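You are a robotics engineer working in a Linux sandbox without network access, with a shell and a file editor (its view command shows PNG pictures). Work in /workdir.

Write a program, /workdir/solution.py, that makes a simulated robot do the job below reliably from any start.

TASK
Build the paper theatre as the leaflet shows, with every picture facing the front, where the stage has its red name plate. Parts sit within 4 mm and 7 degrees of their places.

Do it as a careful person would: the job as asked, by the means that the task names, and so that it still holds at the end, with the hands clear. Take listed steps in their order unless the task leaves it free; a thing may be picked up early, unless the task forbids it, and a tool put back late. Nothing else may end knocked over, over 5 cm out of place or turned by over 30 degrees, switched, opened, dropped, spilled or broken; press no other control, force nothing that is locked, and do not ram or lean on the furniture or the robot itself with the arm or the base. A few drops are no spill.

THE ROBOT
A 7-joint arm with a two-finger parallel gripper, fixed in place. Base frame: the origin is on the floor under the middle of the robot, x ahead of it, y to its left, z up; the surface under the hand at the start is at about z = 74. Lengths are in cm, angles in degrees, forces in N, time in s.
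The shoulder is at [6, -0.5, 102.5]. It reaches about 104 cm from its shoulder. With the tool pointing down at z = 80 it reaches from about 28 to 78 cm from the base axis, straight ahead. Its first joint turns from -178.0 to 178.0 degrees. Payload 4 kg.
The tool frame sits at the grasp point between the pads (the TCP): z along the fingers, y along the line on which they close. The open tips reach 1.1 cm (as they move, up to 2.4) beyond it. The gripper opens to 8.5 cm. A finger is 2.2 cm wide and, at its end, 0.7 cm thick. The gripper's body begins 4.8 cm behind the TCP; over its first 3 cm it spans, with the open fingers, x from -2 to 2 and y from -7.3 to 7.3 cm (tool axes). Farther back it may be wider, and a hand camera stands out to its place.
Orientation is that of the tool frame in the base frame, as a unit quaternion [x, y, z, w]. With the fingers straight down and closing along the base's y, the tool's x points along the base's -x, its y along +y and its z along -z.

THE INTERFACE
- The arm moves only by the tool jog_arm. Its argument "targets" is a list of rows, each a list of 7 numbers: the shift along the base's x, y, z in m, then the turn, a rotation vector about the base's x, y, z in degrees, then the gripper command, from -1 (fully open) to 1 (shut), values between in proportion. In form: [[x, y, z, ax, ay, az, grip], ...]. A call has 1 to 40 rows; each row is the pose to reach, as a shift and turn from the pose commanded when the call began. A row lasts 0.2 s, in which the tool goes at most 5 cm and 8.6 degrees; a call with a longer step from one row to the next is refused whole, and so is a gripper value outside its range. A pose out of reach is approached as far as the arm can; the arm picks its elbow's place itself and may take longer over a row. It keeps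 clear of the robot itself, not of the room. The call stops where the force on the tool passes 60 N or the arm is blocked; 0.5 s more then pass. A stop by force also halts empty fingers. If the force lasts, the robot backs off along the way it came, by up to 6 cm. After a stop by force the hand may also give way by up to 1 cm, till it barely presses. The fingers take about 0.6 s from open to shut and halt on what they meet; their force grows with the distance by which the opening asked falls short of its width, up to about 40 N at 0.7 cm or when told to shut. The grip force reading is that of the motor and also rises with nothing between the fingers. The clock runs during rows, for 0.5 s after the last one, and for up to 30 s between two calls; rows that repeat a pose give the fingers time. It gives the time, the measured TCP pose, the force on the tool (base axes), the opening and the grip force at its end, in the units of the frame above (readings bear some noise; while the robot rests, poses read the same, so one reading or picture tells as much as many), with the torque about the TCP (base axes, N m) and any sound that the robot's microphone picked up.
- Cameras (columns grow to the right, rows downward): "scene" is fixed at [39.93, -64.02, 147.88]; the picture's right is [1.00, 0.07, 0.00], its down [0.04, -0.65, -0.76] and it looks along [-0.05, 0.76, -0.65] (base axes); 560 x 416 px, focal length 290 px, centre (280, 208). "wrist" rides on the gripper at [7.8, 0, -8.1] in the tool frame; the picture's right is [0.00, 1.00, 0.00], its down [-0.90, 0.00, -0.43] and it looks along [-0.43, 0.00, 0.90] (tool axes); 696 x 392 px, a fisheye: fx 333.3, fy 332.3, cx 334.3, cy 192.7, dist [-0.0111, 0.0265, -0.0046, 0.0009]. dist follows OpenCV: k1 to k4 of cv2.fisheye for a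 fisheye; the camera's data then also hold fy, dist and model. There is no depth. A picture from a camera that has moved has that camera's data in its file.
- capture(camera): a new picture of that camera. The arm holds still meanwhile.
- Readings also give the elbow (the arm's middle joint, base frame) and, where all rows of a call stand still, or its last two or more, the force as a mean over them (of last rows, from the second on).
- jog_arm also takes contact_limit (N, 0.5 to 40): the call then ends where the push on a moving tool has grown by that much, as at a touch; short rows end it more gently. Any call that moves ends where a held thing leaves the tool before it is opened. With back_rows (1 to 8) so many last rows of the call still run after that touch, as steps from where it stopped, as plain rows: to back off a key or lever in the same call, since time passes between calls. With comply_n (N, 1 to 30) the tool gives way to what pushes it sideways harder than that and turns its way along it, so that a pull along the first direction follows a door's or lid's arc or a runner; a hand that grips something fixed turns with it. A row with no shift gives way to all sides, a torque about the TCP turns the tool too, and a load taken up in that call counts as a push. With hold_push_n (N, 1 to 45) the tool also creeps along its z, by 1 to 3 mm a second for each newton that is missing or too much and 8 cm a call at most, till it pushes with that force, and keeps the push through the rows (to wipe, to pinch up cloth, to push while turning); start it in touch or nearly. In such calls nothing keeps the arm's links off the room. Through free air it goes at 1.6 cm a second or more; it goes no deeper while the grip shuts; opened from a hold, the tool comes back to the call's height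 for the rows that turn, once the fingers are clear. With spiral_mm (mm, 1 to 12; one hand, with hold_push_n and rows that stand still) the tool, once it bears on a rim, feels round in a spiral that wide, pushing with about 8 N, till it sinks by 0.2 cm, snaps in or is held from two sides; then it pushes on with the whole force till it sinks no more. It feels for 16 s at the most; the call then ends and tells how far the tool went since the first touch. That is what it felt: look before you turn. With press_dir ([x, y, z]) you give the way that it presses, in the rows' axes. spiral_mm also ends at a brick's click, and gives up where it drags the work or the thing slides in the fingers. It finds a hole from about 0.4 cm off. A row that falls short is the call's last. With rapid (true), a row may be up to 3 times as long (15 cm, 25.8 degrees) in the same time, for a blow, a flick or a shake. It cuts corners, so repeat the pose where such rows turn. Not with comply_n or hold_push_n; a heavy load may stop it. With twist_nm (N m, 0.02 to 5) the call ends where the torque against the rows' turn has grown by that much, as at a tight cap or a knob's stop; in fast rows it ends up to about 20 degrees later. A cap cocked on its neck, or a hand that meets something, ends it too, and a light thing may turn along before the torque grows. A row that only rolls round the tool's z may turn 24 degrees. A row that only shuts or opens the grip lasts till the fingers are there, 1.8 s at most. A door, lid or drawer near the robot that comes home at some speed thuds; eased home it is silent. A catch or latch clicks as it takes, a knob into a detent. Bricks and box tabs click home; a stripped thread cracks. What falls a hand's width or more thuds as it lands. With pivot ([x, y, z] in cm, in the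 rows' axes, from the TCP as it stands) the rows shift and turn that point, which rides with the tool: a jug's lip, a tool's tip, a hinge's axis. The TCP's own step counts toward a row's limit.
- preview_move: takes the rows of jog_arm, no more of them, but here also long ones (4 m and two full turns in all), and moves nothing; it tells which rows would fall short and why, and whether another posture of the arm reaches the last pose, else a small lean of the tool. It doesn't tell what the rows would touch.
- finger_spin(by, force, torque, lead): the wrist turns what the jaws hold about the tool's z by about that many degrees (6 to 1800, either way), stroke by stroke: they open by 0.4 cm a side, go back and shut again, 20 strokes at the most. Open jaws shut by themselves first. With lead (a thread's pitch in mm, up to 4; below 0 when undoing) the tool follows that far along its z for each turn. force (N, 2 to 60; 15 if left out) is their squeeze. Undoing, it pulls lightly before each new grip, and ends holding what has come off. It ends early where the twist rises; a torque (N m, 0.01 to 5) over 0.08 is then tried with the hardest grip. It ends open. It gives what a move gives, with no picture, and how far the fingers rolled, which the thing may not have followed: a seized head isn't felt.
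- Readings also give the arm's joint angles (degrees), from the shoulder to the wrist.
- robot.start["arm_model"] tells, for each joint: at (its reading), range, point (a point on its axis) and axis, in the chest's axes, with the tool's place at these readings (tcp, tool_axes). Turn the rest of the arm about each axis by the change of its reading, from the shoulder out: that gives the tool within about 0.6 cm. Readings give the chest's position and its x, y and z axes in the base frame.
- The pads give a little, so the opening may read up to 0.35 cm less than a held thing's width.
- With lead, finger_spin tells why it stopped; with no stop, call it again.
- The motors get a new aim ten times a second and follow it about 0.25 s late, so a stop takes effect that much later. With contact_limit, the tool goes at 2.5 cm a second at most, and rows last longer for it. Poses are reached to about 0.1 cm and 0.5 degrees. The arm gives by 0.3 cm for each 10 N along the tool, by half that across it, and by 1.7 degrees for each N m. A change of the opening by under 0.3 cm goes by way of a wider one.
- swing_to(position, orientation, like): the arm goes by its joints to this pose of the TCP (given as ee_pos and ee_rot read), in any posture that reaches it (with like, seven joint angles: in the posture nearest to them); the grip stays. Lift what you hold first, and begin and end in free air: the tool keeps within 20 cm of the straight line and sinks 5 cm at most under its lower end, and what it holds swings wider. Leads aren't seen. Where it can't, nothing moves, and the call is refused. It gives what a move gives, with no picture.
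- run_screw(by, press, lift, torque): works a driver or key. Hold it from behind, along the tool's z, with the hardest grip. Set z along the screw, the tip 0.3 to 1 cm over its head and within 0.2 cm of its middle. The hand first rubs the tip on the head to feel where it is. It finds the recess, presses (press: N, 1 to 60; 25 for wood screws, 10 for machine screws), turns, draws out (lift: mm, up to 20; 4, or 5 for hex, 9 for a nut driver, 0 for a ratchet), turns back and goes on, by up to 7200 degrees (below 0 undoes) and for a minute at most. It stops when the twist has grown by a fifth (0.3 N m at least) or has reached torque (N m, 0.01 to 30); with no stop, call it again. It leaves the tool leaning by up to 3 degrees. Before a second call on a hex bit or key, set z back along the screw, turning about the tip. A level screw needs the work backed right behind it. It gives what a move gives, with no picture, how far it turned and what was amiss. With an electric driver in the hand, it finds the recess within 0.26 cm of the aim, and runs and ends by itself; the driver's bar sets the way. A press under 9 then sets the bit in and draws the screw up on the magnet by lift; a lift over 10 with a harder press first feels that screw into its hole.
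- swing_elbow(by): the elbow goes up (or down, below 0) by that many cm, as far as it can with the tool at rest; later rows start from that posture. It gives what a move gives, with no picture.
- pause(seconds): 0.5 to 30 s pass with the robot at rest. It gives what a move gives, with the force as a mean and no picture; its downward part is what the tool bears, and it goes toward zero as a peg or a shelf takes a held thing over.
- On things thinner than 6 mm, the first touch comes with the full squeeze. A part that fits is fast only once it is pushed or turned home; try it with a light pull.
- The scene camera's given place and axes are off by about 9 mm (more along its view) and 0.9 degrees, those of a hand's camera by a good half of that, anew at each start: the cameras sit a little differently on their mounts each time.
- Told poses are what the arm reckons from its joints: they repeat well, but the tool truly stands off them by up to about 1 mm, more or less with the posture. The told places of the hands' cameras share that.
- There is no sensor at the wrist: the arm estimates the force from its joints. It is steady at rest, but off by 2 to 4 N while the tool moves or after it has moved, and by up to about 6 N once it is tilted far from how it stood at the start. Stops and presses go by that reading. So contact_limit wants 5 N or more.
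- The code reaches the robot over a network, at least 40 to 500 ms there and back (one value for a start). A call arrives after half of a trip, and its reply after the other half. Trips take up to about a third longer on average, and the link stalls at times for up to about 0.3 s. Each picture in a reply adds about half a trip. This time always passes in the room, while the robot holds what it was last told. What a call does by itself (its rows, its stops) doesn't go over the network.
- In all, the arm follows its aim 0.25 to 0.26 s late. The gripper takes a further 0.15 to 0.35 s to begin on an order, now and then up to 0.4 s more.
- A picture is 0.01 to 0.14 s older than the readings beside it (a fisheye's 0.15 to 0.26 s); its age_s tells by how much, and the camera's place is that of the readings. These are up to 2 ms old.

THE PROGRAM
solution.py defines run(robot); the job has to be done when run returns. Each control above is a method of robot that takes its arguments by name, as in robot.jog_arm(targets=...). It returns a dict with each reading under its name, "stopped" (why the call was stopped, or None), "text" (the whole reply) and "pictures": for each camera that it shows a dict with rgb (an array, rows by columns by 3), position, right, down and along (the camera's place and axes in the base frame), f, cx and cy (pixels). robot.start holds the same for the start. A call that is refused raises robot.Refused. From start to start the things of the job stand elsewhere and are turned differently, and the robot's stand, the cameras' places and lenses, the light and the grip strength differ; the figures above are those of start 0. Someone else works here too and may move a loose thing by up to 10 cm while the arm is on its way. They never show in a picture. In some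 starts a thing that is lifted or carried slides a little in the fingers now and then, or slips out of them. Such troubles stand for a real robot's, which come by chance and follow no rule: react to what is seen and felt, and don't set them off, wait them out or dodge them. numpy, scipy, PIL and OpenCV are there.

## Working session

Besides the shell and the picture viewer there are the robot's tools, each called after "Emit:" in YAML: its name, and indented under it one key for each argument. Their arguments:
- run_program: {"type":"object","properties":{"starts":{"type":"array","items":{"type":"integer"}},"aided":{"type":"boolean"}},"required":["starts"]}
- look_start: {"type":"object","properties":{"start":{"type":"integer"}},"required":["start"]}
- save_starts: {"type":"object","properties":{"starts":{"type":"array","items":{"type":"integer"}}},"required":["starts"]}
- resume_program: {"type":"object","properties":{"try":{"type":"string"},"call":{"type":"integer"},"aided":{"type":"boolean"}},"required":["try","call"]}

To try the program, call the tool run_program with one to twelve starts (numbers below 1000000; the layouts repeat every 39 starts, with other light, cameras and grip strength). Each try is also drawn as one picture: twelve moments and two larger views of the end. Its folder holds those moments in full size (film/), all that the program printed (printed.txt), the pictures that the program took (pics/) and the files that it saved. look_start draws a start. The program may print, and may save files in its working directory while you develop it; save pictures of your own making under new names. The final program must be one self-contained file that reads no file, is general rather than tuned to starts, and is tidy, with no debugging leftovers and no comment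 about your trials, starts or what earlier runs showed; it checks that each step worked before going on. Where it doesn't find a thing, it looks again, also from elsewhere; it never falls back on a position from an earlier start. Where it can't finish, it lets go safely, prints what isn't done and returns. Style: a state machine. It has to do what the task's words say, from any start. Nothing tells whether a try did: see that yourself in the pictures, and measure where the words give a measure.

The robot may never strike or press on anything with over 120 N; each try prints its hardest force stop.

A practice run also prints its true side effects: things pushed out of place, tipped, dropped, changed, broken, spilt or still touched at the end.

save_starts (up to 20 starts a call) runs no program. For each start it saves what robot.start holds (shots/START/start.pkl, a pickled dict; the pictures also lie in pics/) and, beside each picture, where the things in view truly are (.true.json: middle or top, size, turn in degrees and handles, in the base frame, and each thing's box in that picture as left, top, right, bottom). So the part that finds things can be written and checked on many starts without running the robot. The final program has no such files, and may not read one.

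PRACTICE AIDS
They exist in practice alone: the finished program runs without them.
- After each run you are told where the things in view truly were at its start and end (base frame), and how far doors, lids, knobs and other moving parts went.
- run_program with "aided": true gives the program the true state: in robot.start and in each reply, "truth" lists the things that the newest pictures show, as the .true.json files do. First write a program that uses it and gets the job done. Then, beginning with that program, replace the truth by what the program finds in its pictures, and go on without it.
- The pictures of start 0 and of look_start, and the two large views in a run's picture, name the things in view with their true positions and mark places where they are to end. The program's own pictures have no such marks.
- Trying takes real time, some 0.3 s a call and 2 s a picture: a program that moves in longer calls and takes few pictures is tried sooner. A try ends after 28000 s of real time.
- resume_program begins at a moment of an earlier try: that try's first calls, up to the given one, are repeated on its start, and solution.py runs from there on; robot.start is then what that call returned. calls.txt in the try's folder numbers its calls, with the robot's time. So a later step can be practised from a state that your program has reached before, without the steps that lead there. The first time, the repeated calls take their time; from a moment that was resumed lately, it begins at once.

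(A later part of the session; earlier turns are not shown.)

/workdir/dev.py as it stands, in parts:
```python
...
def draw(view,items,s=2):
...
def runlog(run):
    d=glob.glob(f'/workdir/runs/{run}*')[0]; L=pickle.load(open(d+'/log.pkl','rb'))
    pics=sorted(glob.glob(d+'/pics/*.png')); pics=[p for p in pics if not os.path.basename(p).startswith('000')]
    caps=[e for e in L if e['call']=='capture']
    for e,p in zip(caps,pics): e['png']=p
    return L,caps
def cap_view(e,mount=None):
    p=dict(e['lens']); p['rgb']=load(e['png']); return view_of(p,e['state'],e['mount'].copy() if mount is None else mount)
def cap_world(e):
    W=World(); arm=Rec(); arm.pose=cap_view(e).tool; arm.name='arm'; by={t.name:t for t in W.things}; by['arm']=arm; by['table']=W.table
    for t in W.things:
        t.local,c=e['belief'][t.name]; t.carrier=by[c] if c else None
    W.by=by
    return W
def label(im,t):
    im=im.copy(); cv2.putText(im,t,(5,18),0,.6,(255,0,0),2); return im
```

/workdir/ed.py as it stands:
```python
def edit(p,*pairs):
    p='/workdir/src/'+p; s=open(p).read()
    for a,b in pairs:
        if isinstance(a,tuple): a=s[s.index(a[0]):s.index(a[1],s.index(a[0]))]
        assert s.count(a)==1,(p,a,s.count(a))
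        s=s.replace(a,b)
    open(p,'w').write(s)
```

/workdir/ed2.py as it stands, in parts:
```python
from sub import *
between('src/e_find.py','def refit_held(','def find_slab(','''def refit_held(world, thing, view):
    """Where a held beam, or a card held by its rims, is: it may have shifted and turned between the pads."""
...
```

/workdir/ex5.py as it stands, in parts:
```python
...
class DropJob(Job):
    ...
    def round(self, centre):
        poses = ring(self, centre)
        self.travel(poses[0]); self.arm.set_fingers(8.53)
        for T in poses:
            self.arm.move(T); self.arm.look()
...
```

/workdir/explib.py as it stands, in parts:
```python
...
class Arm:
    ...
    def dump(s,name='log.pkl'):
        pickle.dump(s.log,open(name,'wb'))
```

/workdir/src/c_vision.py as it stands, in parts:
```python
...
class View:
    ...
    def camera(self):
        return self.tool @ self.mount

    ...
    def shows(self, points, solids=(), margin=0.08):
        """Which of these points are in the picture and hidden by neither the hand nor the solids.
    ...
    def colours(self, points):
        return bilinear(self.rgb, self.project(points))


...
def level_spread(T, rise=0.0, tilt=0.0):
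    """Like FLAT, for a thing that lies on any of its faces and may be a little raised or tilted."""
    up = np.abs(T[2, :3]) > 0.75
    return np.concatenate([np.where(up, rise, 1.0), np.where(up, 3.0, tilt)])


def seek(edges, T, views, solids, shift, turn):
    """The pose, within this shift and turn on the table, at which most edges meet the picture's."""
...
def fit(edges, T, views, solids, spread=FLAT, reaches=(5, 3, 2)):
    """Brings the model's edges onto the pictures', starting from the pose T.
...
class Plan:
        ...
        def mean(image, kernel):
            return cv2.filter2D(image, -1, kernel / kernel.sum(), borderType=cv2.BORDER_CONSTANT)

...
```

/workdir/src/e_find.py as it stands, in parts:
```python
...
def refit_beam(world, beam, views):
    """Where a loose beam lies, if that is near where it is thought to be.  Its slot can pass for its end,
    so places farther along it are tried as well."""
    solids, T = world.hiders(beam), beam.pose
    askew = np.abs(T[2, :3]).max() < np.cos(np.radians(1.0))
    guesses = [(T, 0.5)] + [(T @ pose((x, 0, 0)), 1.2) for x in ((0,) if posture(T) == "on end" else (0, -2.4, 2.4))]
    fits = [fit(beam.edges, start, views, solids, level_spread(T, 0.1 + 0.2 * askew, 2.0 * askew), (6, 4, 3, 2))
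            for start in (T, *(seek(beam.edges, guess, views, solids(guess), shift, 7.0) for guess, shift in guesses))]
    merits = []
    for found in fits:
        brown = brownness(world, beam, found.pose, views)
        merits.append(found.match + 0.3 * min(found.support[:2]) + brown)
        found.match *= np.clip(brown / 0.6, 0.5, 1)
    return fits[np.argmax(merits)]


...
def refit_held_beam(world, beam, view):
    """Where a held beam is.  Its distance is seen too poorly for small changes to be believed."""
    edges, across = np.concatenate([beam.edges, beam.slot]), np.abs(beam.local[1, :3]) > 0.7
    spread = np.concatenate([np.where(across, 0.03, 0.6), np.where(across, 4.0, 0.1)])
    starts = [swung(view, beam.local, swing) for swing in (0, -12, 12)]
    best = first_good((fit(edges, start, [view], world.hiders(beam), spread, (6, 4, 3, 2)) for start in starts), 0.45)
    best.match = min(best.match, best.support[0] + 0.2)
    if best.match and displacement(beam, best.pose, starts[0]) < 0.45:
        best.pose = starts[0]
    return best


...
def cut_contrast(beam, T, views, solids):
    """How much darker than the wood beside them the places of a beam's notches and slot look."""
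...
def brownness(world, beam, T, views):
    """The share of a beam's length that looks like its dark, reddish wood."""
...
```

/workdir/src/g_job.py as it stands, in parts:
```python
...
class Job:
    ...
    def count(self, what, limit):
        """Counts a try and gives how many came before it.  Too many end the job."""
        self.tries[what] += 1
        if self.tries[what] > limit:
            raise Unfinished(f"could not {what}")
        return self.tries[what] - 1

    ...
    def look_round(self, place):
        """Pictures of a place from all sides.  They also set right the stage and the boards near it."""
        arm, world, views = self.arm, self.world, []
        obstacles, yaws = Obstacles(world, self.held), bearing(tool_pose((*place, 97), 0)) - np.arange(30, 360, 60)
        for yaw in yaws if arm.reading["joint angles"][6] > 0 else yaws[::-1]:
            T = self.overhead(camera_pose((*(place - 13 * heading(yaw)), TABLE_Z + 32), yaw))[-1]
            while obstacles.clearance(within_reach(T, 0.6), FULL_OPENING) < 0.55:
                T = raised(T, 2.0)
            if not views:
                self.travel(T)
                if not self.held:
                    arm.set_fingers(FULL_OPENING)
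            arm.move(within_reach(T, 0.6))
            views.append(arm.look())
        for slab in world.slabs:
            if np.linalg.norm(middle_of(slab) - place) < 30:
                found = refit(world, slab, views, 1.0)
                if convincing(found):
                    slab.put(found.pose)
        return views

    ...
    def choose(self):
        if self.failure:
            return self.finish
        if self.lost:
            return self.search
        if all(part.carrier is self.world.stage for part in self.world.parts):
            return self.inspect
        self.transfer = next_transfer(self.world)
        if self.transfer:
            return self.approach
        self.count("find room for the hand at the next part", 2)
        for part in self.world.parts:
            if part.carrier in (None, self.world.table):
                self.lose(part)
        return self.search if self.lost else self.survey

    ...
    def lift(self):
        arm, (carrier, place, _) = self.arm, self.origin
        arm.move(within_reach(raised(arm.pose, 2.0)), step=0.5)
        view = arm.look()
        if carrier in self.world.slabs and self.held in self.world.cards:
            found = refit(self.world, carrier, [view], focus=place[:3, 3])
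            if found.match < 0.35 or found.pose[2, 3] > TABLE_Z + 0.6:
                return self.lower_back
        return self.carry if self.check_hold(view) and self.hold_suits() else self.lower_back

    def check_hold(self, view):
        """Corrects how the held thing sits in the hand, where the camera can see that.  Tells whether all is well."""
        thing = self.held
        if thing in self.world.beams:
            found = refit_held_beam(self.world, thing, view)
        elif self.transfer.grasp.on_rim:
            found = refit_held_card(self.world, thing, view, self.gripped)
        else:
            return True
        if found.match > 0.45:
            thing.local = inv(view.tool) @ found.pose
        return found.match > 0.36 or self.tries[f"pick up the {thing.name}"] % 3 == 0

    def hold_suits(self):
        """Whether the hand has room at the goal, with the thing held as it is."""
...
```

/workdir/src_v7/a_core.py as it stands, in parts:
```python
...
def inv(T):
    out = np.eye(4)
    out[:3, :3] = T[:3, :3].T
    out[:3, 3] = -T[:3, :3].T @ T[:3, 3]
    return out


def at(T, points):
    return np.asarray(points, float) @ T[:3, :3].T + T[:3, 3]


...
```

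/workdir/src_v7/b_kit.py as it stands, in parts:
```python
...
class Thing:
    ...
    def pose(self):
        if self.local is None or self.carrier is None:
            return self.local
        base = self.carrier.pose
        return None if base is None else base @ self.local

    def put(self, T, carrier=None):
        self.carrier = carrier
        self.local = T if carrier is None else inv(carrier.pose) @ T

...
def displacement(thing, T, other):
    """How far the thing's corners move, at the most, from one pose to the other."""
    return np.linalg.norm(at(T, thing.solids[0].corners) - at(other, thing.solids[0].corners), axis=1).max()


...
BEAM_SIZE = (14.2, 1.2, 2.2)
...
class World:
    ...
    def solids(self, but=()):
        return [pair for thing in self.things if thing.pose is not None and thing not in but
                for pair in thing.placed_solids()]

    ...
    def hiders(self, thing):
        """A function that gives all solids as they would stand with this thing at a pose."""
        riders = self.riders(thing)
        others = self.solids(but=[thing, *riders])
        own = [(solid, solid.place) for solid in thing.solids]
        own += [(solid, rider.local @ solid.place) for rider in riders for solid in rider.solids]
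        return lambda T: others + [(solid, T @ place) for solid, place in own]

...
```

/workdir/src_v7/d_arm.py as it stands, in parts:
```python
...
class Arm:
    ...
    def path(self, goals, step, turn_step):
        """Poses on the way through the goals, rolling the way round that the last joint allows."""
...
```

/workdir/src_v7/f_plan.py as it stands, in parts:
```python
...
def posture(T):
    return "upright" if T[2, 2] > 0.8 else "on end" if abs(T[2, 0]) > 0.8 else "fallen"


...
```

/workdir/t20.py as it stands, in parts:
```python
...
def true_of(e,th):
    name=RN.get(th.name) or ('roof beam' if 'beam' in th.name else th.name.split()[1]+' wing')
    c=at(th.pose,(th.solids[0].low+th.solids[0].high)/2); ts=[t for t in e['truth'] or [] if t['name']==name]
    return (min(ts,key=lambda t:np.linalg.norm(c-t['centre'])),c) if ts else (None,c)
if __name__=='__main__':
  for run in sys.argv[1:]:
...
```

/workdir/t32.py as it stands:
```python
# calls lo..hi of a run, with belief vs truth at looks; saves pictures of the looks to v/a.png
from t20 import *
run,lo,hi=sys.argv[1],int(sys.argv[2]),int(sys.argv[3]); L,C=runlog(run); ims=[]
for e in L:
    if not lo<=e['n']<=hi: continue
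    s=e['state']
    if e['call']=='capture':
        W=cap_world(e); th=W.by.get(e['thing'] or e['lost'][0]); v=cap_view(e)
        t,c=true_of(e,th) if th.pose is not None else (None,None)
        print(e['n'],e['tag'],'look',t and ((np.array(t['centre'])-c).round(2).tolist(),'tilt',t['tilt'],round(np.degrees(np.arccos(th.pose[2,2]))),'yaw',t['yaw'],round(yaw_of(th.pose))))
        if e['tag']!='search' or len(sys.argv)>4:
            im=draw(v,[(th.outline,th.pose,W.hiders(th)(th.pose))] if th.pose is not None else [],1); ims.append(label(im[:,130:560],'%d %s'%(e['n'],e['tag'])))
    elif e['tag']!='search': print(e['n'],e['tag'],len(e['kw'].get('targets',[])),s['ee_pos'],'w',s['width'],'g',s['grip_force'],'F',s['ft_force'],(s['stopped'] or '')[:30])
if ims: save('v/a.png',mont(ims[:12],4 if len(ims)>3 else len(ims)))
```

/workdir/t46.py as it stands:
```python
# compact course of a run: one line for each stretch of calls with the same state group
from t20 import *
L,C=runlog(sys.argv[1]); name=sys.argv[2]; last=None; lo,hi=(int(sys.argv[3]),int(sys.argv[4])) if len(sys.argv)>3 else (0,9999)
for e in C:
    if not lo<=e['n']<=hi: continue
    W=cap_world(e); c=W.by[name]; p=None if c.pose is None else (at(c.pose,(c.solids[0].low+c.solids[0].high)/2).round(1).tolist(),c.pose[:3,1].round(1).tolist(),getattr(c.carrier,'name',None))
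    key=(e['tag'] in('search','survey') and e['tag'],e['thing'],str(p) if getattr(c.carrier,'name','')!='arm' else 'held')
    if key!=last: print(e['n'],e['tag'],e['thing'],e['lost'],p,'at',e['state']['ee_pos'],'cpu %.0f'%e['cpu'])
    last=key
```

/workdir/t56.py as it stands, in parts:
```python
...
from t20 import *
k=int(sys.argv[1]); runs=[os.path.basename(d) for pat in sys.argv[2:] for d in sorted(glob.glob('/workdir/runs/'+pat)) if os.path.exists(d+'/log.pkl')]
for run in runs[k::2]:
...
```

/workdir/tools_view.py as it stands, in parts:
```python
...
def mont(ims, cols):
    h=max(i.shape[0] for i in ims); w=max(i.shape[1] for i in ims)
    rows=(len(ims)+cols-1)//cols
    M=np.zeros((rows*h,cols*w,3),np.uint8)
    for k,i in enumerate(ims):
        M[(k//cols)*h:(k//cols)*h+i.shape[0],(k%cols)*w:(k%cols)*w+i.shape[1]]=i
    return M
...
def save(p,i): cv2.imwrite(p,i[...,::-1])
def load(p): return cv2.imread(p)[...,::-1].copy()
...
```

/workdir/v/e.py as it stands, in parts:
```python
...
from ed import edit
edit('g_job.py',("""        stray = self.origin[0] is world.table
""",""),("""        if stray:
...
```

View /workdir/v/a.png

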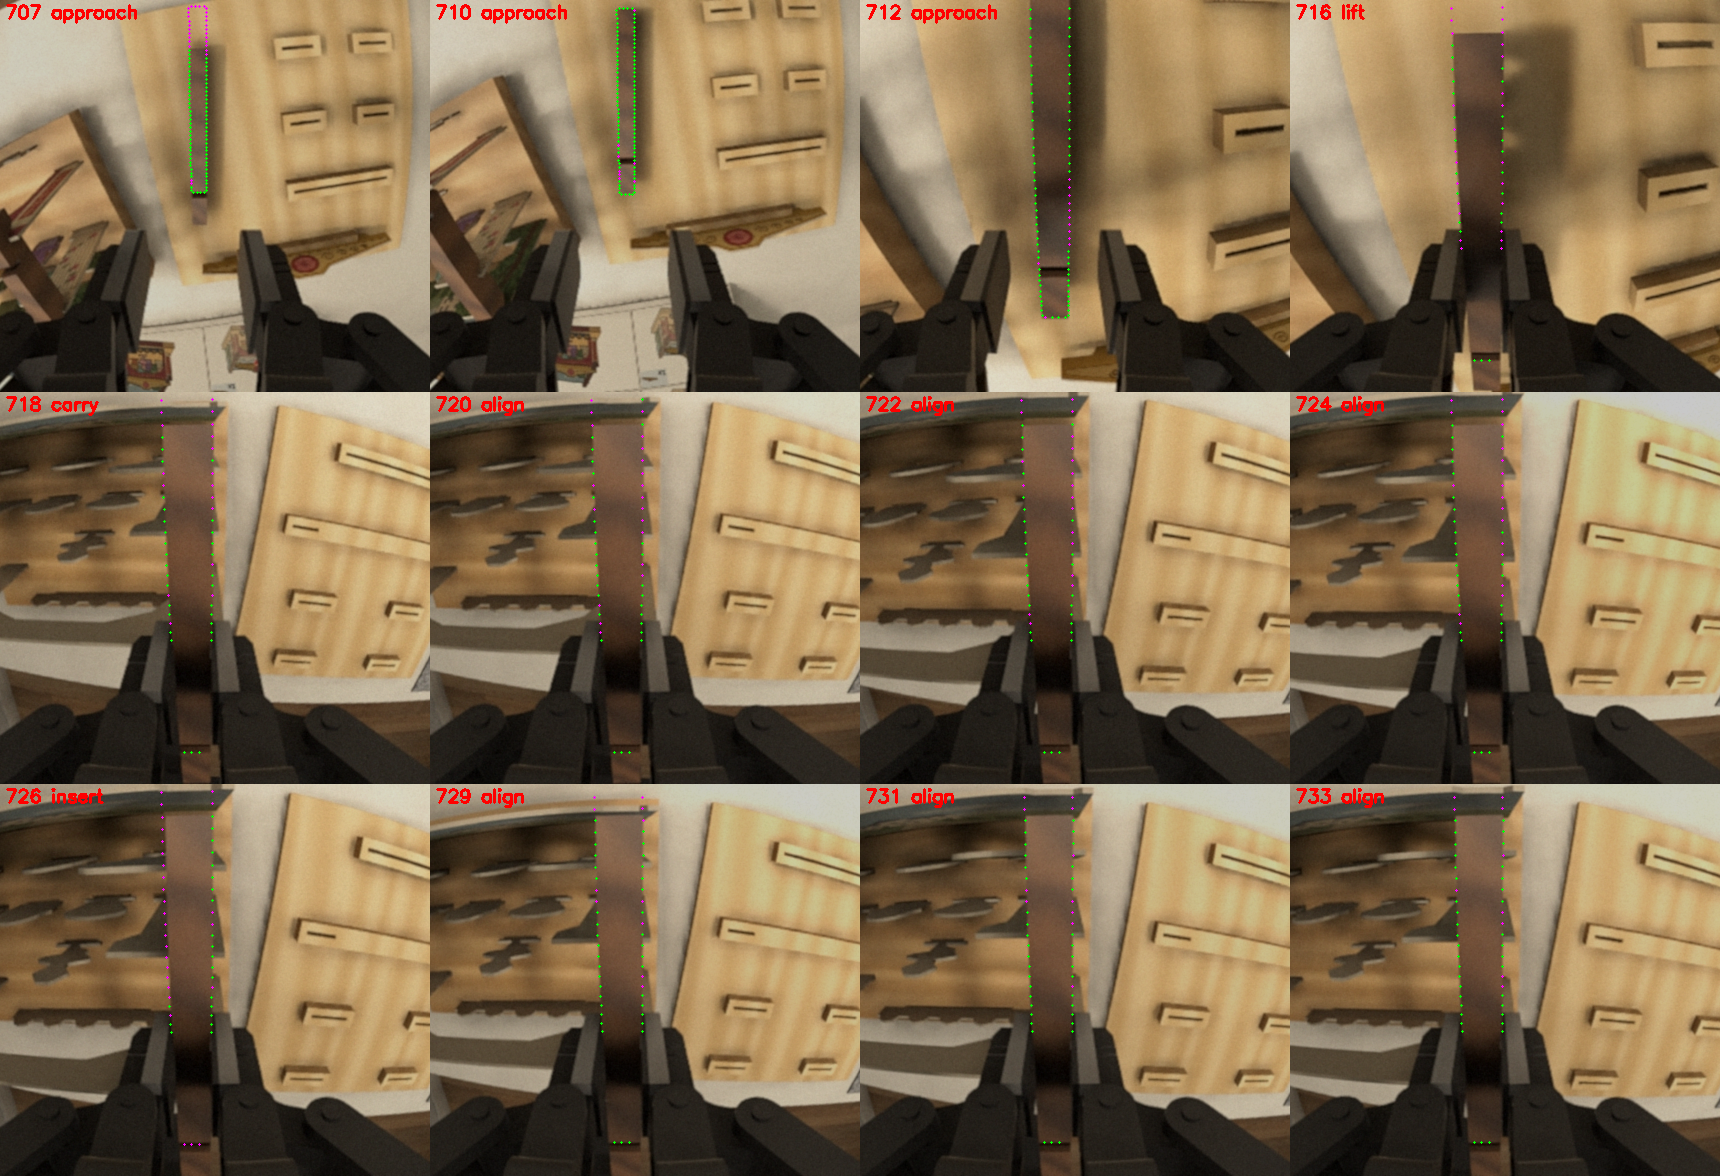

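```bash
cd /workdir; export OMP_NUM_THREADS=1 OPENBLAS_NUM_THREADS=1; cat > t57.py <<'EOF'
# candidates of refit_beam at the approach looks, with features
from t20 import *
def looks(pats):
    for pat in pats:
      for d in sorted(glob.glob('/workdir/runs/'+pat)):
        run=os.path.basename(d)
        if not os.path.exists(d+'/log.pkl'): continue
        L,C=runlog(run); prev=None; cnt=Counter()
        for e in C:
            if e['tag']=='approach' and 'beam' in e['thing'] and e['truth']:
                low=prev is not None and prev['tag']=='approach' and e['n']-prev['n']==2; cnt[e['thing']]+=1
                if cnt[e['thing']]<=8: yield run,e,[prev,e] if low else [e]
            prev=e
def scene(e):
    W=cap_world(e); th=W.by[e['thing']]; t,c=true_of(e,th)
    if t is None or np.linalg.norm(c-t['centre'])>3.5: return None
    th.put(pose(np.array(t['centre'])-c)@th.pose); return W,th
def profile(world,beam,T,views):
    xs=np.arange(-10,10.01,0.25); out=[]
    for view in views:
        pts=at(T,[(x,0,0) for x in xs]); s=view.camera[:3,3]-pts; loc=s@T[:3,:3]
        k=np.min(np.array(BEAM_SIZE[1:])/2/np.abs(loc[:,1:]),1); pts=pts+s*k[:,None]
        out.append((view.shows(pts,world.solids(but=[beam])),view.colours(pts)/view.white))
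    return out
if __name__=='__main__':
    k=int(sys.argv[1]); out=[]
    for run,e,E in list(looks(sys.argv[2:]))[k::2]:
        sc=scene(e)
        if not sc or posture(sc[1].pose)=='on end': continue
        W,beam=sc; views=[cap_view(x) for x in E]; solids,T=W.hiders(beam),beam.pose; askew=np.abs(T[2,:3]).max()<np.cos(np.radians(1.0)); cs=[]
        for start in [T]+[seek(beam.edges,T@pose((x,0,0)),views,solids(T),1.2,7.0) for x in (0,-2.4,2.4)]:
            f=fit(beam.edges,start,views,solids,level_spread(T,0.1+0.2*askew,2.0*askew),(6,4,3,2))
            cs.append(dict(d=(inv(T)@f.pose)[:3,3],match=f.match,support=f.support,brown=brownness(W,beam,f.pose,views),cut=cut_contrast(beam,f.pose,views,solids(f.pose)),prof=profile(W,beam,f.pose,views)))
        out.append((run,e['n'],len(E),posture(T),cs))
    pickle.dump(out,open('v/beamc%d.pkl'%k,'wb')); print(len(out))
EOF
for k in 0 1; do timeout 550 python3 t57.py $k '035*' '034*' '029*' '028*' '016*' & done; wait
```

```text
99
99
```

```bash
cd /workdir; cat > t58.py <<'EOF'
import pickle, numpy as np
D=pickle.load(open('v/beamc0.pkl','rb'))+pickle.load(open('v/beamc1.pkl','rb'))
xs=np.arange(-10,10.01,0.25)
def isbrown(c):
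    r,g,b=np.log(c+0.02).T; return (g<-0.45)&(r-g>0.08)&(r-g>0.55*(g-b))
def overrun(c):
    # share of the stretches just beyond the ends that look like the beam itself
    vals=[]
    for seen,col in c['prof']:
        L=np.log(col+0.02); ins=seen&(np.abs(xs)<6.7)
        if ins.sum()<8: continue
        for side in (-1,1):
            out=seen&(xs*side>7.5)&(xs*side<9.3); near=seen&(xs*side>3)&(xs*side<6.7)
            if out.sum()>=3 and near.sum()>=3:
                d=L[out]-np.median(L[near],0); hue=np.linalg.norm(d-d.mean(1,keepdims=True),axis=1)
                vals.append(np.mean((hue<0.12)&(np.abs(d.mean(1))<0.4)))
    return max(vals) if vals else 0
def over2(c):
    v=[isbrown(col[m]).mean() for seen,col in c['prof'] for side in (-1,1) if (m:=seen&(xs*side>7.5)&(xs*side<9.3)).sum()>=3]
    return max(v) if v else 0
base=lambda c:c['match']+0.3*min(c['support'][:2])+c['brown']
for name,m in (('base',base),('cut',lambda c:base(c)+c['cut']),('over',lambda c:base(c)-0.3*overrun(c)),('over2',lambda c:base(c)-0.3*over2(c)),('both',lambda c:base(c)-0.3*overrun(c)+c['cut']),('both2',lambda c:base(c)-0.3*over2(c)+c['cut'])):
    M=[]
    for run,n,k,post,cs in D:
        good=[m(c) for c in cs if np.linalg.norm(c['d'])<0.45]; bad=[m(c) for c in cs if abs(c['d'][0])>0.8]
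        if good and bad: M.append((round(float(max(good)-max(bad)),2),run[9:],n))
    M.sort(); print(name,len(M),M[:7],'median',np.median([x[0] for x in M]))
print([(r,n) for r,n,k,p,cs in D if not any(np.linalg.norm(c['d'])<0.45 for c in cs)])
G=np.array([(overrun(c),over2(c),c['cut']) for *_,cs in D for c in cs[:1] if np.linalg.norm(c['d'])<0.45]); B=np.array([(overrun(c),over2(c),c['cut']) for *_,cs in D for c in cs if abs(c['d'][0])>1.5])
print(np.percentile(G,[2,10,50,90,98],axis=0).T.round(2)); print(np.percentile(B,[2,10,50,90,98],axis=0).T.round(2))
EOF
python3 t58.py
```

```text
base 198 [(-0.37, '182', 933), (-0.08, '179', 680), (-0.06, '179', 692), (-0.05, '179', 686), (-0.05, '179', 698), (-0.04, '180', 382), (-0.03, '180', 412)] median 0.29
cut 198 [(-0.41, '182', 933), (0.06, '182', 931), (0.35, '170', 301), (0.37, '167', 280), (0.43, '163', 362), (0.45, '157', 431), (0.47, '160', 279)] median 0.885
over 198 [(-0.28, '182', 933), (0.02, '170', 303), (0.03, '180', 356), (0.06, '160', 348), (0.07, '180', 354), (0.08, '180', 385), (0.09, '180', 387)] median 0.48
over2 198 [(-0.43, '182', 933), (0.03, '182', 931), (0.06, '163', 364), (0.11, '170', 303), (0.15, '160', 348), (0.16, '157', 433), (0.16, '180', 356)] median 0.495
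both 198 [(-0.33, '182', 933), (0.2, '182', 931), (0.51, '170', 303), (0.55, '180', 356), (0.57, '170', 301), (0.58, '167', 280), (0.59, '180', 387)] median 1.06
both2 198 [(-0.48, '182', 933), (0.02, '182', 931), (0.58, '167', 280), (0.58, '181', 441), (0.6, '170', 303), (0.61, '170', 301), (0.65, '167', 278)] median 1.0950000000000002
[]
[[0.   0.   0.14 0.57 1.  ]
 [0.   0.   0.14 0.68 1.  ]
 [0.17 0.29 0.52 0.89 1.06]]
[[ 0.    0.71  1.    1.    1.  ]
 [ 0.    0.86  1.    1.    1.  ]
 [-0.14 -0.12 -0.08  0.06  0.21]]
```

```bash
cd /workdir; export OMP_NUM_THREADS=1 OPENBLAS_NUM_THREADS=1; cat > /tmp/e4.py <<'EOF'
from ed import edit
edit('e_find.py',
('''found.match + 0.3 * min(found.support[:2]) + brown)''','''found.match + 0.3 * min(found.support[:2]) + brown + cut_contrast(beam, found.pose, views, solids(found.pose)))'''))
EOF
python3 /tmp/e4.py; cat > t59.py <<'EOF'
# lift looks of beams: true in-hand error and what the check says
from t20 import *
ims=[]
for pat in sys.argv[1:]:
  for d in sorted(glob.glob('/workdir/runs/'+pat)):
    run=os.path.basename(d); L,C=runlog(run); nx={a['n']:b['tag'] for a,b in zip(L,L[1:])}; out=''
    for e in C:
        if e['tag']=='lift' and 'beam' in e['thing']:
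            W=cap_world(e); th=W.by[e['thing']]; t,c=true_of(e,th); v=cap_view(e); f=refit_held_beam(W,th,v); err=np.linalg.norm(c-t['centre']) if t else -1
            out+=' [%d e%.1f m%.2f%s]'%(e['n'],err,f.match,' BACK'*(nx[e['n']]!='carry'))
            if nx[e['n']]!='carry': ims.append(label(draw(v,[(th.edges,th.pose,W.hiders(th)(th.pose))],1)[:,170:500],run[9:]+' %d'%e['n']))
    print(run[9:],out)
save('v/a.png',mont(ims,6))
EOF
timeout 500 python3 t59.py '035*' '034*' '029*'
```

```text
177 
178  [503 e0.0 m0.84] [527 e0.1 m0.78]
179  [662 e0.1 m0.79] [716 e2.5 m0.57]
180  [360 e0.1 m0.29 BACK] [391 e0.1 m0.26 BACK] [442 e0.1 m0.27 BACK]
181  [427 e0.1 m0.76] [445 e0.1 m0.30 BACK] [472 e0.1 m0.66] [492 e0.2 m0.75] [513 e0.1 m0.82] [537 e0.1 m0.67] [561 e0.1 m0.81]
182 
168  [283 e0.1 m0.83] [308 e0.1 m0.81]
169  [285 e0.0 m0.86] [309 e0.0 m0.67]
170  [307 e0.1 m0.73] [332 e0.1 m0.82]
171  [151 e0.1 m0.83] [314 e0.1 m0.62] [334 e0.0 m0.80] [354 e0.2 m0.93] [374 e0.0 m0.68] [398 e0.1 m0.79]
172  [378 e0.0 m0.63] [396 e0.1 m0.75]
173  [293 e0.2 m0.26 BACK] [320 e0.1 m0.24 BACK] [347 e0.1 m0.79] [372 e0.2 m0.87] [396 e0.1 m0.84]
174  [284 e0.0 m0.83] [310 e0.0 m0.83]
175  [311 e0.1 m0.85] [335 e0.1 m0.81]
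176  [292 e0.1 m0.73] [317 e0.1 m0.57]
158  [287 e0.1 m0.76] [311 e0.0 m0.95] [330 e0.2 m0.47] [349 e0.1 m0.58]
163  [345 e0.1 m0.58] [368 e0.1 m0.64]
164  [330 e0.2 m0.58] [349 e0.1 m0.90] [438 e0.6 m0.81] [469 e0.1 m0.62]
165  [287 e0.1 m0.81] [311 e0.1 m0.82]
166  [295 e0.1 m0.60] [314 e0.1 m0.68] [334 e0.1 m0.86] [352 e0.1 m0.76] [375 e0.1 m0.59]
167  [284 e0.2 m0.47] [303 e0.0 m0.80] [327 e0.0 m0.63]
```

View /workdir/v/a.png

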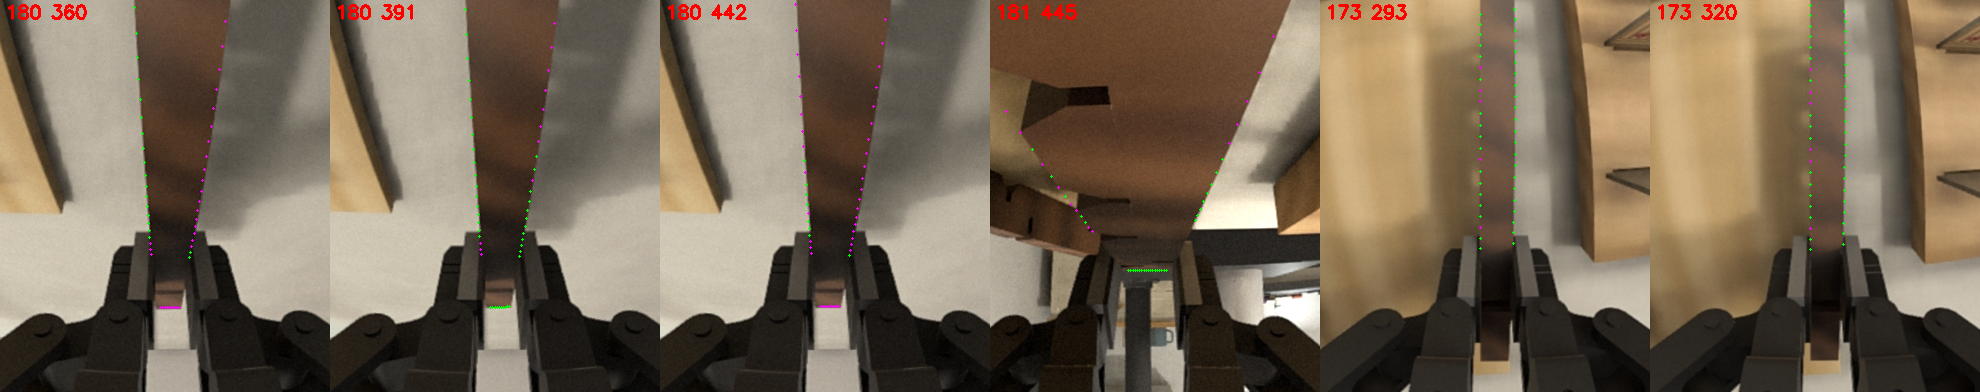

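```bash
cd /workdir; export OMP_NUM_THREADS=1 OPENBLAS_NUM_THREADS=1; cat > /tmp/e5.py <<'EOF'
from ed import edit
edit('e_find.py',
('''    best.match = min(best.match, best.support[0] + 0.2)
    if best.match and displacement(beam, best.pose, starts[0]) < 0.45:
''','''    if best.support[0] < 0.25 or displacement(beam, best.pose, starts[0]) < 0.45:
'''))
edit('g_job.py',
('''        return found.match > 0.36 or self.tries[f"pick up the {thing.name}"] % 3 == 0
''','''        return found.match > 0.3
'''),
('''        return self.carry if self.check_hold(view) and self.hold_suits() else self.lower_back
''','''        if not self.check_hold(view) and self.count(f"see how the {self.held.name} is held", 8) % 2 == 0:
            return self.lower_back
        return self.carry if self.hold_suits() else self.lower_back
'''))
EOF
python3 /tmp/e5.py; timeout 500 python3 t59.py '035_start18*' '034_start173'; timeout 100 python3 t46.py 035_start180 'flower urn' 100 200; timeout 200 python3 t32.py 035_start180 111 130 all | grep look
```

```text
180  [360 e0.1 m0.58 BACK] [391 e0.1 m0.58 BACK] [442 e0.1 m0.58 BACK]
181  [427 e0.1 m0.76] [445 e0.1 m0.71 BACK] [472 e0.1 m0.66] [492 e0.2 m0.86] [513 e0.1 m0.82] [537 e0.1 m0.75] [561 e0.1 m0.81]
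182 
173  [293 e0.2 m0.72 BACK] [320 e0.1 m0.70 BACK] [347 e0.1 m0.79] [372 e0.2 m0.87] [396 e0.1 m0.84]
102 verify armchair [] ([53.2, 40.0, 78.0], [1.0, 0.0, 0.0], 'figure board') at [46.36, 16.75, 92.92] cpu 55
105 approach flower urn [] ([53.2, 40.0, 78.0], [1.0, 0.0, 0.0], 'figure board') at [53.13, 39.96, 92.86] cpu 56
111 lift flower urn [] ([53.2, 40.0, 80.0], [1.0, 0.0, -0.0], 'arm') at [53.24, 39.97, 83.1] cpu 56
116 search flower urn ['flower urn'] None at [48.93, 16.39, 97.91] cpu 56
174 approach footlights [] None at [59.1, 43.26, 92.97] cpu 168
196 approach dancer [] None at [53.15, 46.35, 92.92] cpu 168
111 lift look ([-0.03, 0.09, -0.01], 'tilt', 0, 0, 'yaw', -89.0, -89)
116 search look None
118 search look None
120 search look None
122 search look None
124 search look None
126 search look None
```

View /workdir/v/a.png

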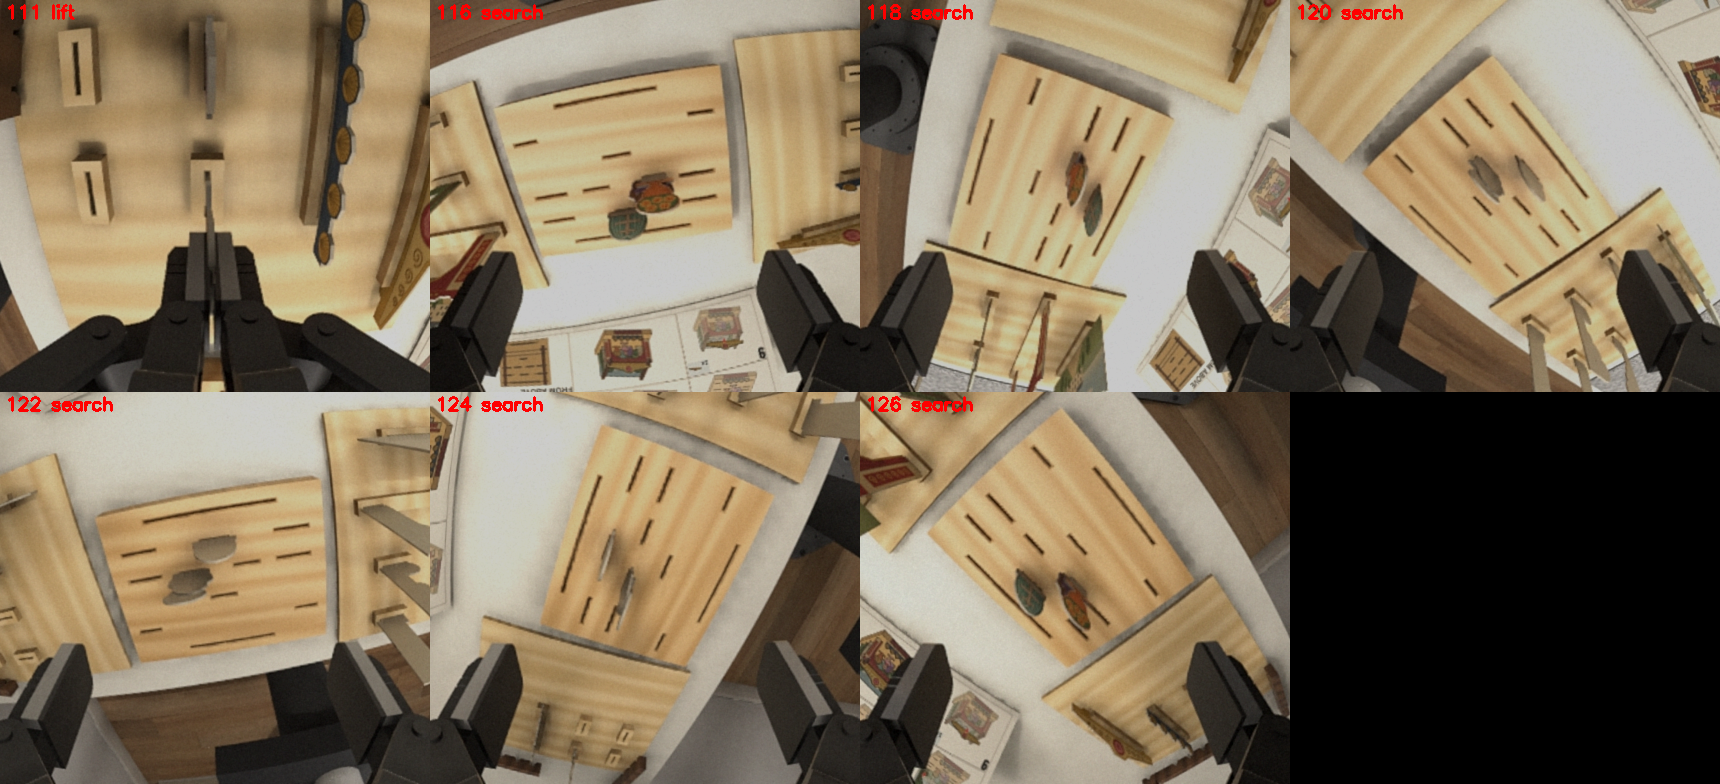

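```bash
cd /workdir; export OMP_NUM_THREADS=1 OPENBLAS_NUM_THREADS=1; sed -n '686,706p' runs/035_start181/calls.txt | cut -c1-230; timeout 200 python3 t32.py 035_start181 600 700 | cut -c1-130 | grep -v 'search look'; python3 - <<'EOF'
from t20 import *
L,C=runlog('035_start181')
for e in L:
    if 689<=e['n']<=703 and e['call']!='capture': s=e['state']; print(e['n'],e['tag'],e['call'],len(e['kw'].get('targets',[])),s['ee_pos'],s['joint angles'],s['ft_force'],s['text'][:150].replace('\n',' '))
EOF
```

```text
686 1212.0 s jog_arm
687 1213.6 s jog_arm
688 1215.4 s jog_arm
689 1215.5 s capture
690 1220.4 s jog_arm
691 1226.2 s jog_arm
692 1228.0 s jog_arm
693 1229.4 s jog_arm
694 1229.5 s capture
695 1232.1 s jog_arm
696 1232.2 s capture
697 1234.8 s jog_arm
698 1234.8 s capture
699 1236.3 s jog_arm
700 1237.7 s jog_arm
701 1238.8 s jog_arm
702 1240.2 s jog_arm
703 1241.4 s jog_arm
704 1242.8 s jog_arm
705 1244.0 s jog_arm
706 1245.3 s jog_arm
603 approach 17 [58.77, 12.19, 94.1] w 8.47 g 0.0 F [-0.9, -0.3, 0.2] 
604 approach 0 [58.84, 12.15, 94.1] w 8.47 g 0.1 F [-1.4, -0.4, 0.3] 
605 approach 1 [58.84, 12.15, 94.1] w 5.47 g 0.1 F [-1.4, -0.5, 0.2] 
606 approach look ([0.11, 0.01, 0.01], 'tilt', 109, 108, 'yaw', -74.0, -74)
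607 approach 7 [58.99, 13.85, 79.84] w 5.47 g 0.0 F [-2.4, 2.4, 0.0] 
608 approach look ([0.08, -0.01, 0.02], 'tilt', 109, 108, 'yaw', -74.0, -74)
609 grip 15 [58.87, 12.14, 77.7] w 5.47 g 0.1 F [-1.9, 1.9, 1.3] 
610 grip 3 [58.86, 12.14, 78.13] w 5.47 g 0.1 F [-1.9, 1.8, 0.5] 
611 grip 2 [58.86, 12.15, 78.13] w 3.88 g 0.0 F [-1.9, 1.8, 0.6] 
612 grip 3 [58.86, 12.14, 78.24] w 3.52 g 9.0 F [-2.3, 1.3, 3.0] 
613 lift 6 [58.82, 12.2, 80.17] w 3.48 g 8.5 F [-2.0, 1.6, 1.0] 
614 lift look ([0.1, -0.08, 0.03], 'tilt', 108, 108, 'yaw', -75.0, -74)
615 carry 40 [46.82, 29.67, 96.78] w 3.48 g 8.2 F [-1.1, 2.5, 0.8] 
616 carry 7 [45.15, 32.19, 96.98] w 3.48 g 8.2 F [-1.9, 2.3, 0.4] 
617 carry look ([0.01, 0.09, -0.03], 'tilt', 90, 90, 'yaw', -6.0, 131)
618 carry 6 [45.21, 32.05, 84.61] w 3.48 g 7.7 F [-1.4, 2.6, 0.4] 
619 align look ([-0.05, 0.02, -0.03], 'tilt', 90, 90, 'yaw', 7.0, -170)
620 align 6 [45.25, 32.07, 82.35] w 3.48 g 8.2 F [-1.7, 3.5, 1.4] 
621 align look ([-0.09, 0.0, -0.09], 'tilt', 90, 90, 'yaw', 5.0, 179)
622 align 2 [45.11, 32.12, 82.04] w 3.48 g 8.5 F [-2.1, 3.1, 0.7] 
623 align look ([-0.04, 0.04, -0.06], 'tilt', 90, 90, 'yaw', 4.0, -127)
624 insert 12 [45.22, 32.1, 81.64] w 3.45 g 7.0 F [-2.3, 3.1, 1.2] stopped in row 9: the force on
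625 note_miss 6 [45.21, 32.07, 83.93] w 3.45 g 6.8 F [-0.7, 2.8, 0.2] 
626 align look ([0.05, 0.09, -0.05], 'tilt', 89, 90, 'yaw', -116.0, -140)
627 align 5 [45.23, 32.09, 82.28] w 3.45 g 7.3 F [-1.4, 3.8, 0.6] 
628 align look ([0.0, 0.09, -0.07], 'tilt', 90, 90, 'yaw', 23.0, 23)
629 align 2 [45.24, 32.14, 82.0] w 3.45 g 7.7 F [-1.1, 3.0, 0.5] 
630 align look ([-0.01, 0.04, -0.08], 'tilt', 90, 90, 'yaw', 24.0, 17)
631 insert 12 [45.33, 32.05, 81.58] w 3.45 g 7.2 F [-1.3, 3.5, 1.2] stopped in row 8: the force on
632 note_miss 6 [45.3, 32.08, 83.79] w 3.45 g 6.9 F [-2.0, 3.6, -0.2] 
633 align look ([0.12, -0.0, 0.02], 'tilt', 90, 90, 'yaw', 175.0, -9)
634 align 4 [45.34, 32.1, 82.46] w 3.45 g 6.8 F [-1.0, 3.1, -0.2] 
635 align look ([0.04, 0.04, 0.01], 'tilt', 90, 90, 'yaw', -173.0, -85)
636 align 3 [45.28, 32.07, 82.01] w 3.45 g 7.2 F [-1.1, 3.3, -0.3] 
637 align look ([0.13, 0.04, -0.0], 'tilt', 91, 90, 'yaw', 160.0, 114)
638 insert 12 [45.53, 32.12, 81.5] w 3.35 g 5.7 F [-0.2, 4.1, 0.0] stopped in row 9: the force on
639 note_miss 6 [45.44, 32.11, 83.78] w 3.35 g 5.6 F [-2.1, 4.1, 0.2] 
640 align look ([0.26, 0.06, 0.32], 'tilt', 90, 90, 'yaw', 177.0, -134)
641 align 5 [44.26, 32.15, 82.44] w 3.35 g 5.7 F [-1.9, 3.5, 0.5] 
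642 align look ([-0.96, -0.04, 0.54], 'tilt', 90, 90, 'yaw', -1.0, -30)
643 align 4 [45.06, 32.12, 81.93] w 3.35 g 5.9 F [-1.6, 2.8, 0.4] 
644 align look ([0.32, -0.02, 0.16], 'tilt', 91, 90, 'yaw', 174.0, 162)
645 insert 11 [44.96, 32.19, 80.63] w 3.15 g 2.9 F [-1.0, 3.5, 2.4] 
646 release 4 [45.01, 32.13, 80.47] w 4.72 g 0.1 F [-0.9, 2.8, -0.8] 
647 release 5 [43.26, 32.13, 81.94] w 4.72 g 0.1 F [-1.5, 2.8, 0.7] 
648 release 14 [43.28, 32.2, 98.12] w 4.72 g 0.0 F [-2.2, 2.4, 0.6] 
679 approach 10 [54.47, 31.41, 93.83] w 8.53 g 0.1 F [0.0, 3.1, 0.2] 
680 approach 1 [54.48, 31.4, 93.83] w 6.85 g 0.1 F [-0.1, 3.1, 0.4] 
681 approach look ([0.08, -0.05, -0.0], 'tilt', 90, 90, 'yaw', 180.0, 180)
682 approach 6 [52.9, 31.34, 79.59] w 6.85 g 0.0 F [-1.1, 2.5, -0.1] 
683 approach look ([0.03, 0.05, -0.0], 'tilt', 90, 90, 'yaw', 180.0, 180)
684 grip 16 [54.59, 31.4, 76.99] w 6.85 g 0.0 F [-1.9, 3.4, 0.4] 
685 grip 3 [54.59, 31.38, 77.38] w 6.85 g 0.1 F [-1.8, 2.8, -0.3] 
686 grip 2 [54.59, 31.38, 77.38] w 5.25 g 0.1 F [-1.8, 2.7, -0.1] 
687 grip 3 [54.59, 31.38, 77.37] w 4.8 g 8.9 F [-2.0, 2.7, -0.2] 
688 lift 6 [54.58, 31.38, 79.4] w 4.8 g 9.0 F [-2.2, 2.4, -0.4] 
689 lift look ([0.02, 0.02, -0.03], 'tilt', 90, 90, 'yaw', 180.0, 179)
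690 carry 34 [56.98, -3.92, 98.75] w 4.35 g 0.1 F [-1.2, 3.8, 0.7] stopped in row 22: the held th
700 retreat 4 [61.24, -0.41, 99.92] w 8.47 g 0.1 F [-0.6, 0.5, -0.8] 
690 carry jog_arm 34 [56.98, -3.92, 98.75] [-37.5, 14.2, -34.6, 125.4, 131.0, 3.3, -41.0] [-1.2, 3.8, 0.7] clock: 1220.4 ee_pos: [56.98, -3.92, 98.75] ee_rot: [0.698, 0.605, 0.292, 0.248] ft_force: [-1.2, 3.8, 0.7] moment: [-0.35, -0.06, -0.5] width: 4.35 g
691 search jog_arm 25 [52.18, -2.54, 97.84] [10.3, 24.8, 20.2, 88.6, 170.8, -68.6, 42.4] [-0.3, 0.3, -0.1] clock: 1226.2 ee_pos: [52.18, -2.54, 97.84] ee_rot: [-0.265, 0.964, 0.003, -0.002] ft_force: [-0.3, 0.3, -0.1] mean force: [-0.32, 0.28, 0.07] moment:
692 search jog_arm 1 [52.18, -2.54, 97.84] [10.3, 24.8, 20.2, 88.6, 170.8, -68.6, 42.4] [-0.2, 0.2, 0.1] clock: 1228.0 ee_pos: [52.18, -2.54, 97.84] ee_rot: [-0.265, 0.964, 0.003, -0.002] ft_force: [-0.2, 0.2, 0.1] mean force: [-0.28, 0.22, 0.02] moment: 
693 search jog_arm 3 [52.25, -2.58, 97.92] [10.6, 24.7, 20.4, 88.6, 171.2, -68.3, 42.1] [-0.1, 0.3, 0.0] clock: 1229.4 ee_pos: [52.25, -2.58, 97.92] ee_rot: [-0.265, 0.964, -0.001, -0.001] ft_force: [-0.1, 0.3, 0.0] mean force: [-0.12, 0.13, 0.17] moment:
695 search jog_arm 10 [56.78, -5.16, 97.91] [9.9, 31.4, 26.6, 78.9, 165.7, -72.9, 108.1] [0.0, 2.2, 0.1] clock: 1232.1 ee_pos: [56.78, -5.16, 97.91] ee_rot: [0.711, -0.703, 0.0, -0.001] ft_force: [0.0, 2.2, 0.1] mean force: [0.11, 2.09, 0.4] moment: [-0.2
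697 search jog_arm 10 [61.29, -2.46, 97.85] [7.8, 36.7, 19.9, 68.4, 167.9, -76.9, 161.6] [0.9, 0.7, -0.2] clock: 1234.8 ee_pos: [61.29, -2.46, 97.85] ee_rot: [0.967, -0.255, -0.001, 0.0] ft_force: [0.9, 0.7, -0.2] mean force: [0.83, 0.86, -0.17] moment: [-
699 search jog_arm 10 [61.29, -0.42, 97.88] [3.6, 36.1, 7.8, 68.1, 175.4, -76.2, 175.3] [-0.6, 0.7, 0.1] clock: 1236.3 ee_pos: [61.29, -0.42, 97.88] ee_rot: [0.997, -0.073, -0.001, 0.001] ft_force: [-0.6, 0.7, 0.1] moment: [-0.15, -0.03, -0.19] width: 8.4
700 retreat jog_arm 4 [61.24, -0.41, 99.92] [3.7, 35.4, 7.9, 65.5, 175.4, -79.4, 175.2] [-0.6, 0.5, -0.8] clock: 1237.7 ee_pos: [61.24, -0.41, 99.92] ee_rot: [0.997, -0.074, -0.001, 0.001] ft_force: [-0.6, 0.5, -0.8] mean force: [-0.38, 0.56, -0.72] moment
701 search jog_arm 27 [61.19, -0.29, 99.9] [3.8, 35.3, 7.9, 65.7, 175.4, -79.3, 175.1] [-0.4, 0.8, -0.6] clock: 1238.8 ee_pos: [61.19, -0.29, 99.9] ee_rot: [0.997, -0.073, -0.001, 0.001] ft_force: [-0.4, 0.8, -0.6] moment: [-0.22, 0.09, -0.21] width: 8.47
702 retreat jog_arm 4 [61.18, -0.29, 101.9] [3.8, 34.8, 8.1, 62.9, 175.4, -82.6, 175.0] [-0.4, 1.5, -1.6] clock: 1240.2 ee_pos: [61.18, -0.29, 101.9] ee_rot: [0.997, -0.074, -0.001, 0.001] ft_force: [-0.4, 1.5, -1.6] mean force: [-0.37, 1.51, -1.4] moment:
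703 search jog_arm 28 [61.21, -0.12, 101.87] [3.8, 34.9, 8.0, 62.8, 175.5, -82.7, 175.3] [-0.3, 1.4, -0.8] clock: 1241.4 ee_pos: [61.21, -0.12, 101.87] ee_rot: [0.998, -0.069, -0.001, 0.001] ft_force: [-0.3, 1.4, -0.8] moment: [-0.22, 0.03, -0.12] width: 8.
```

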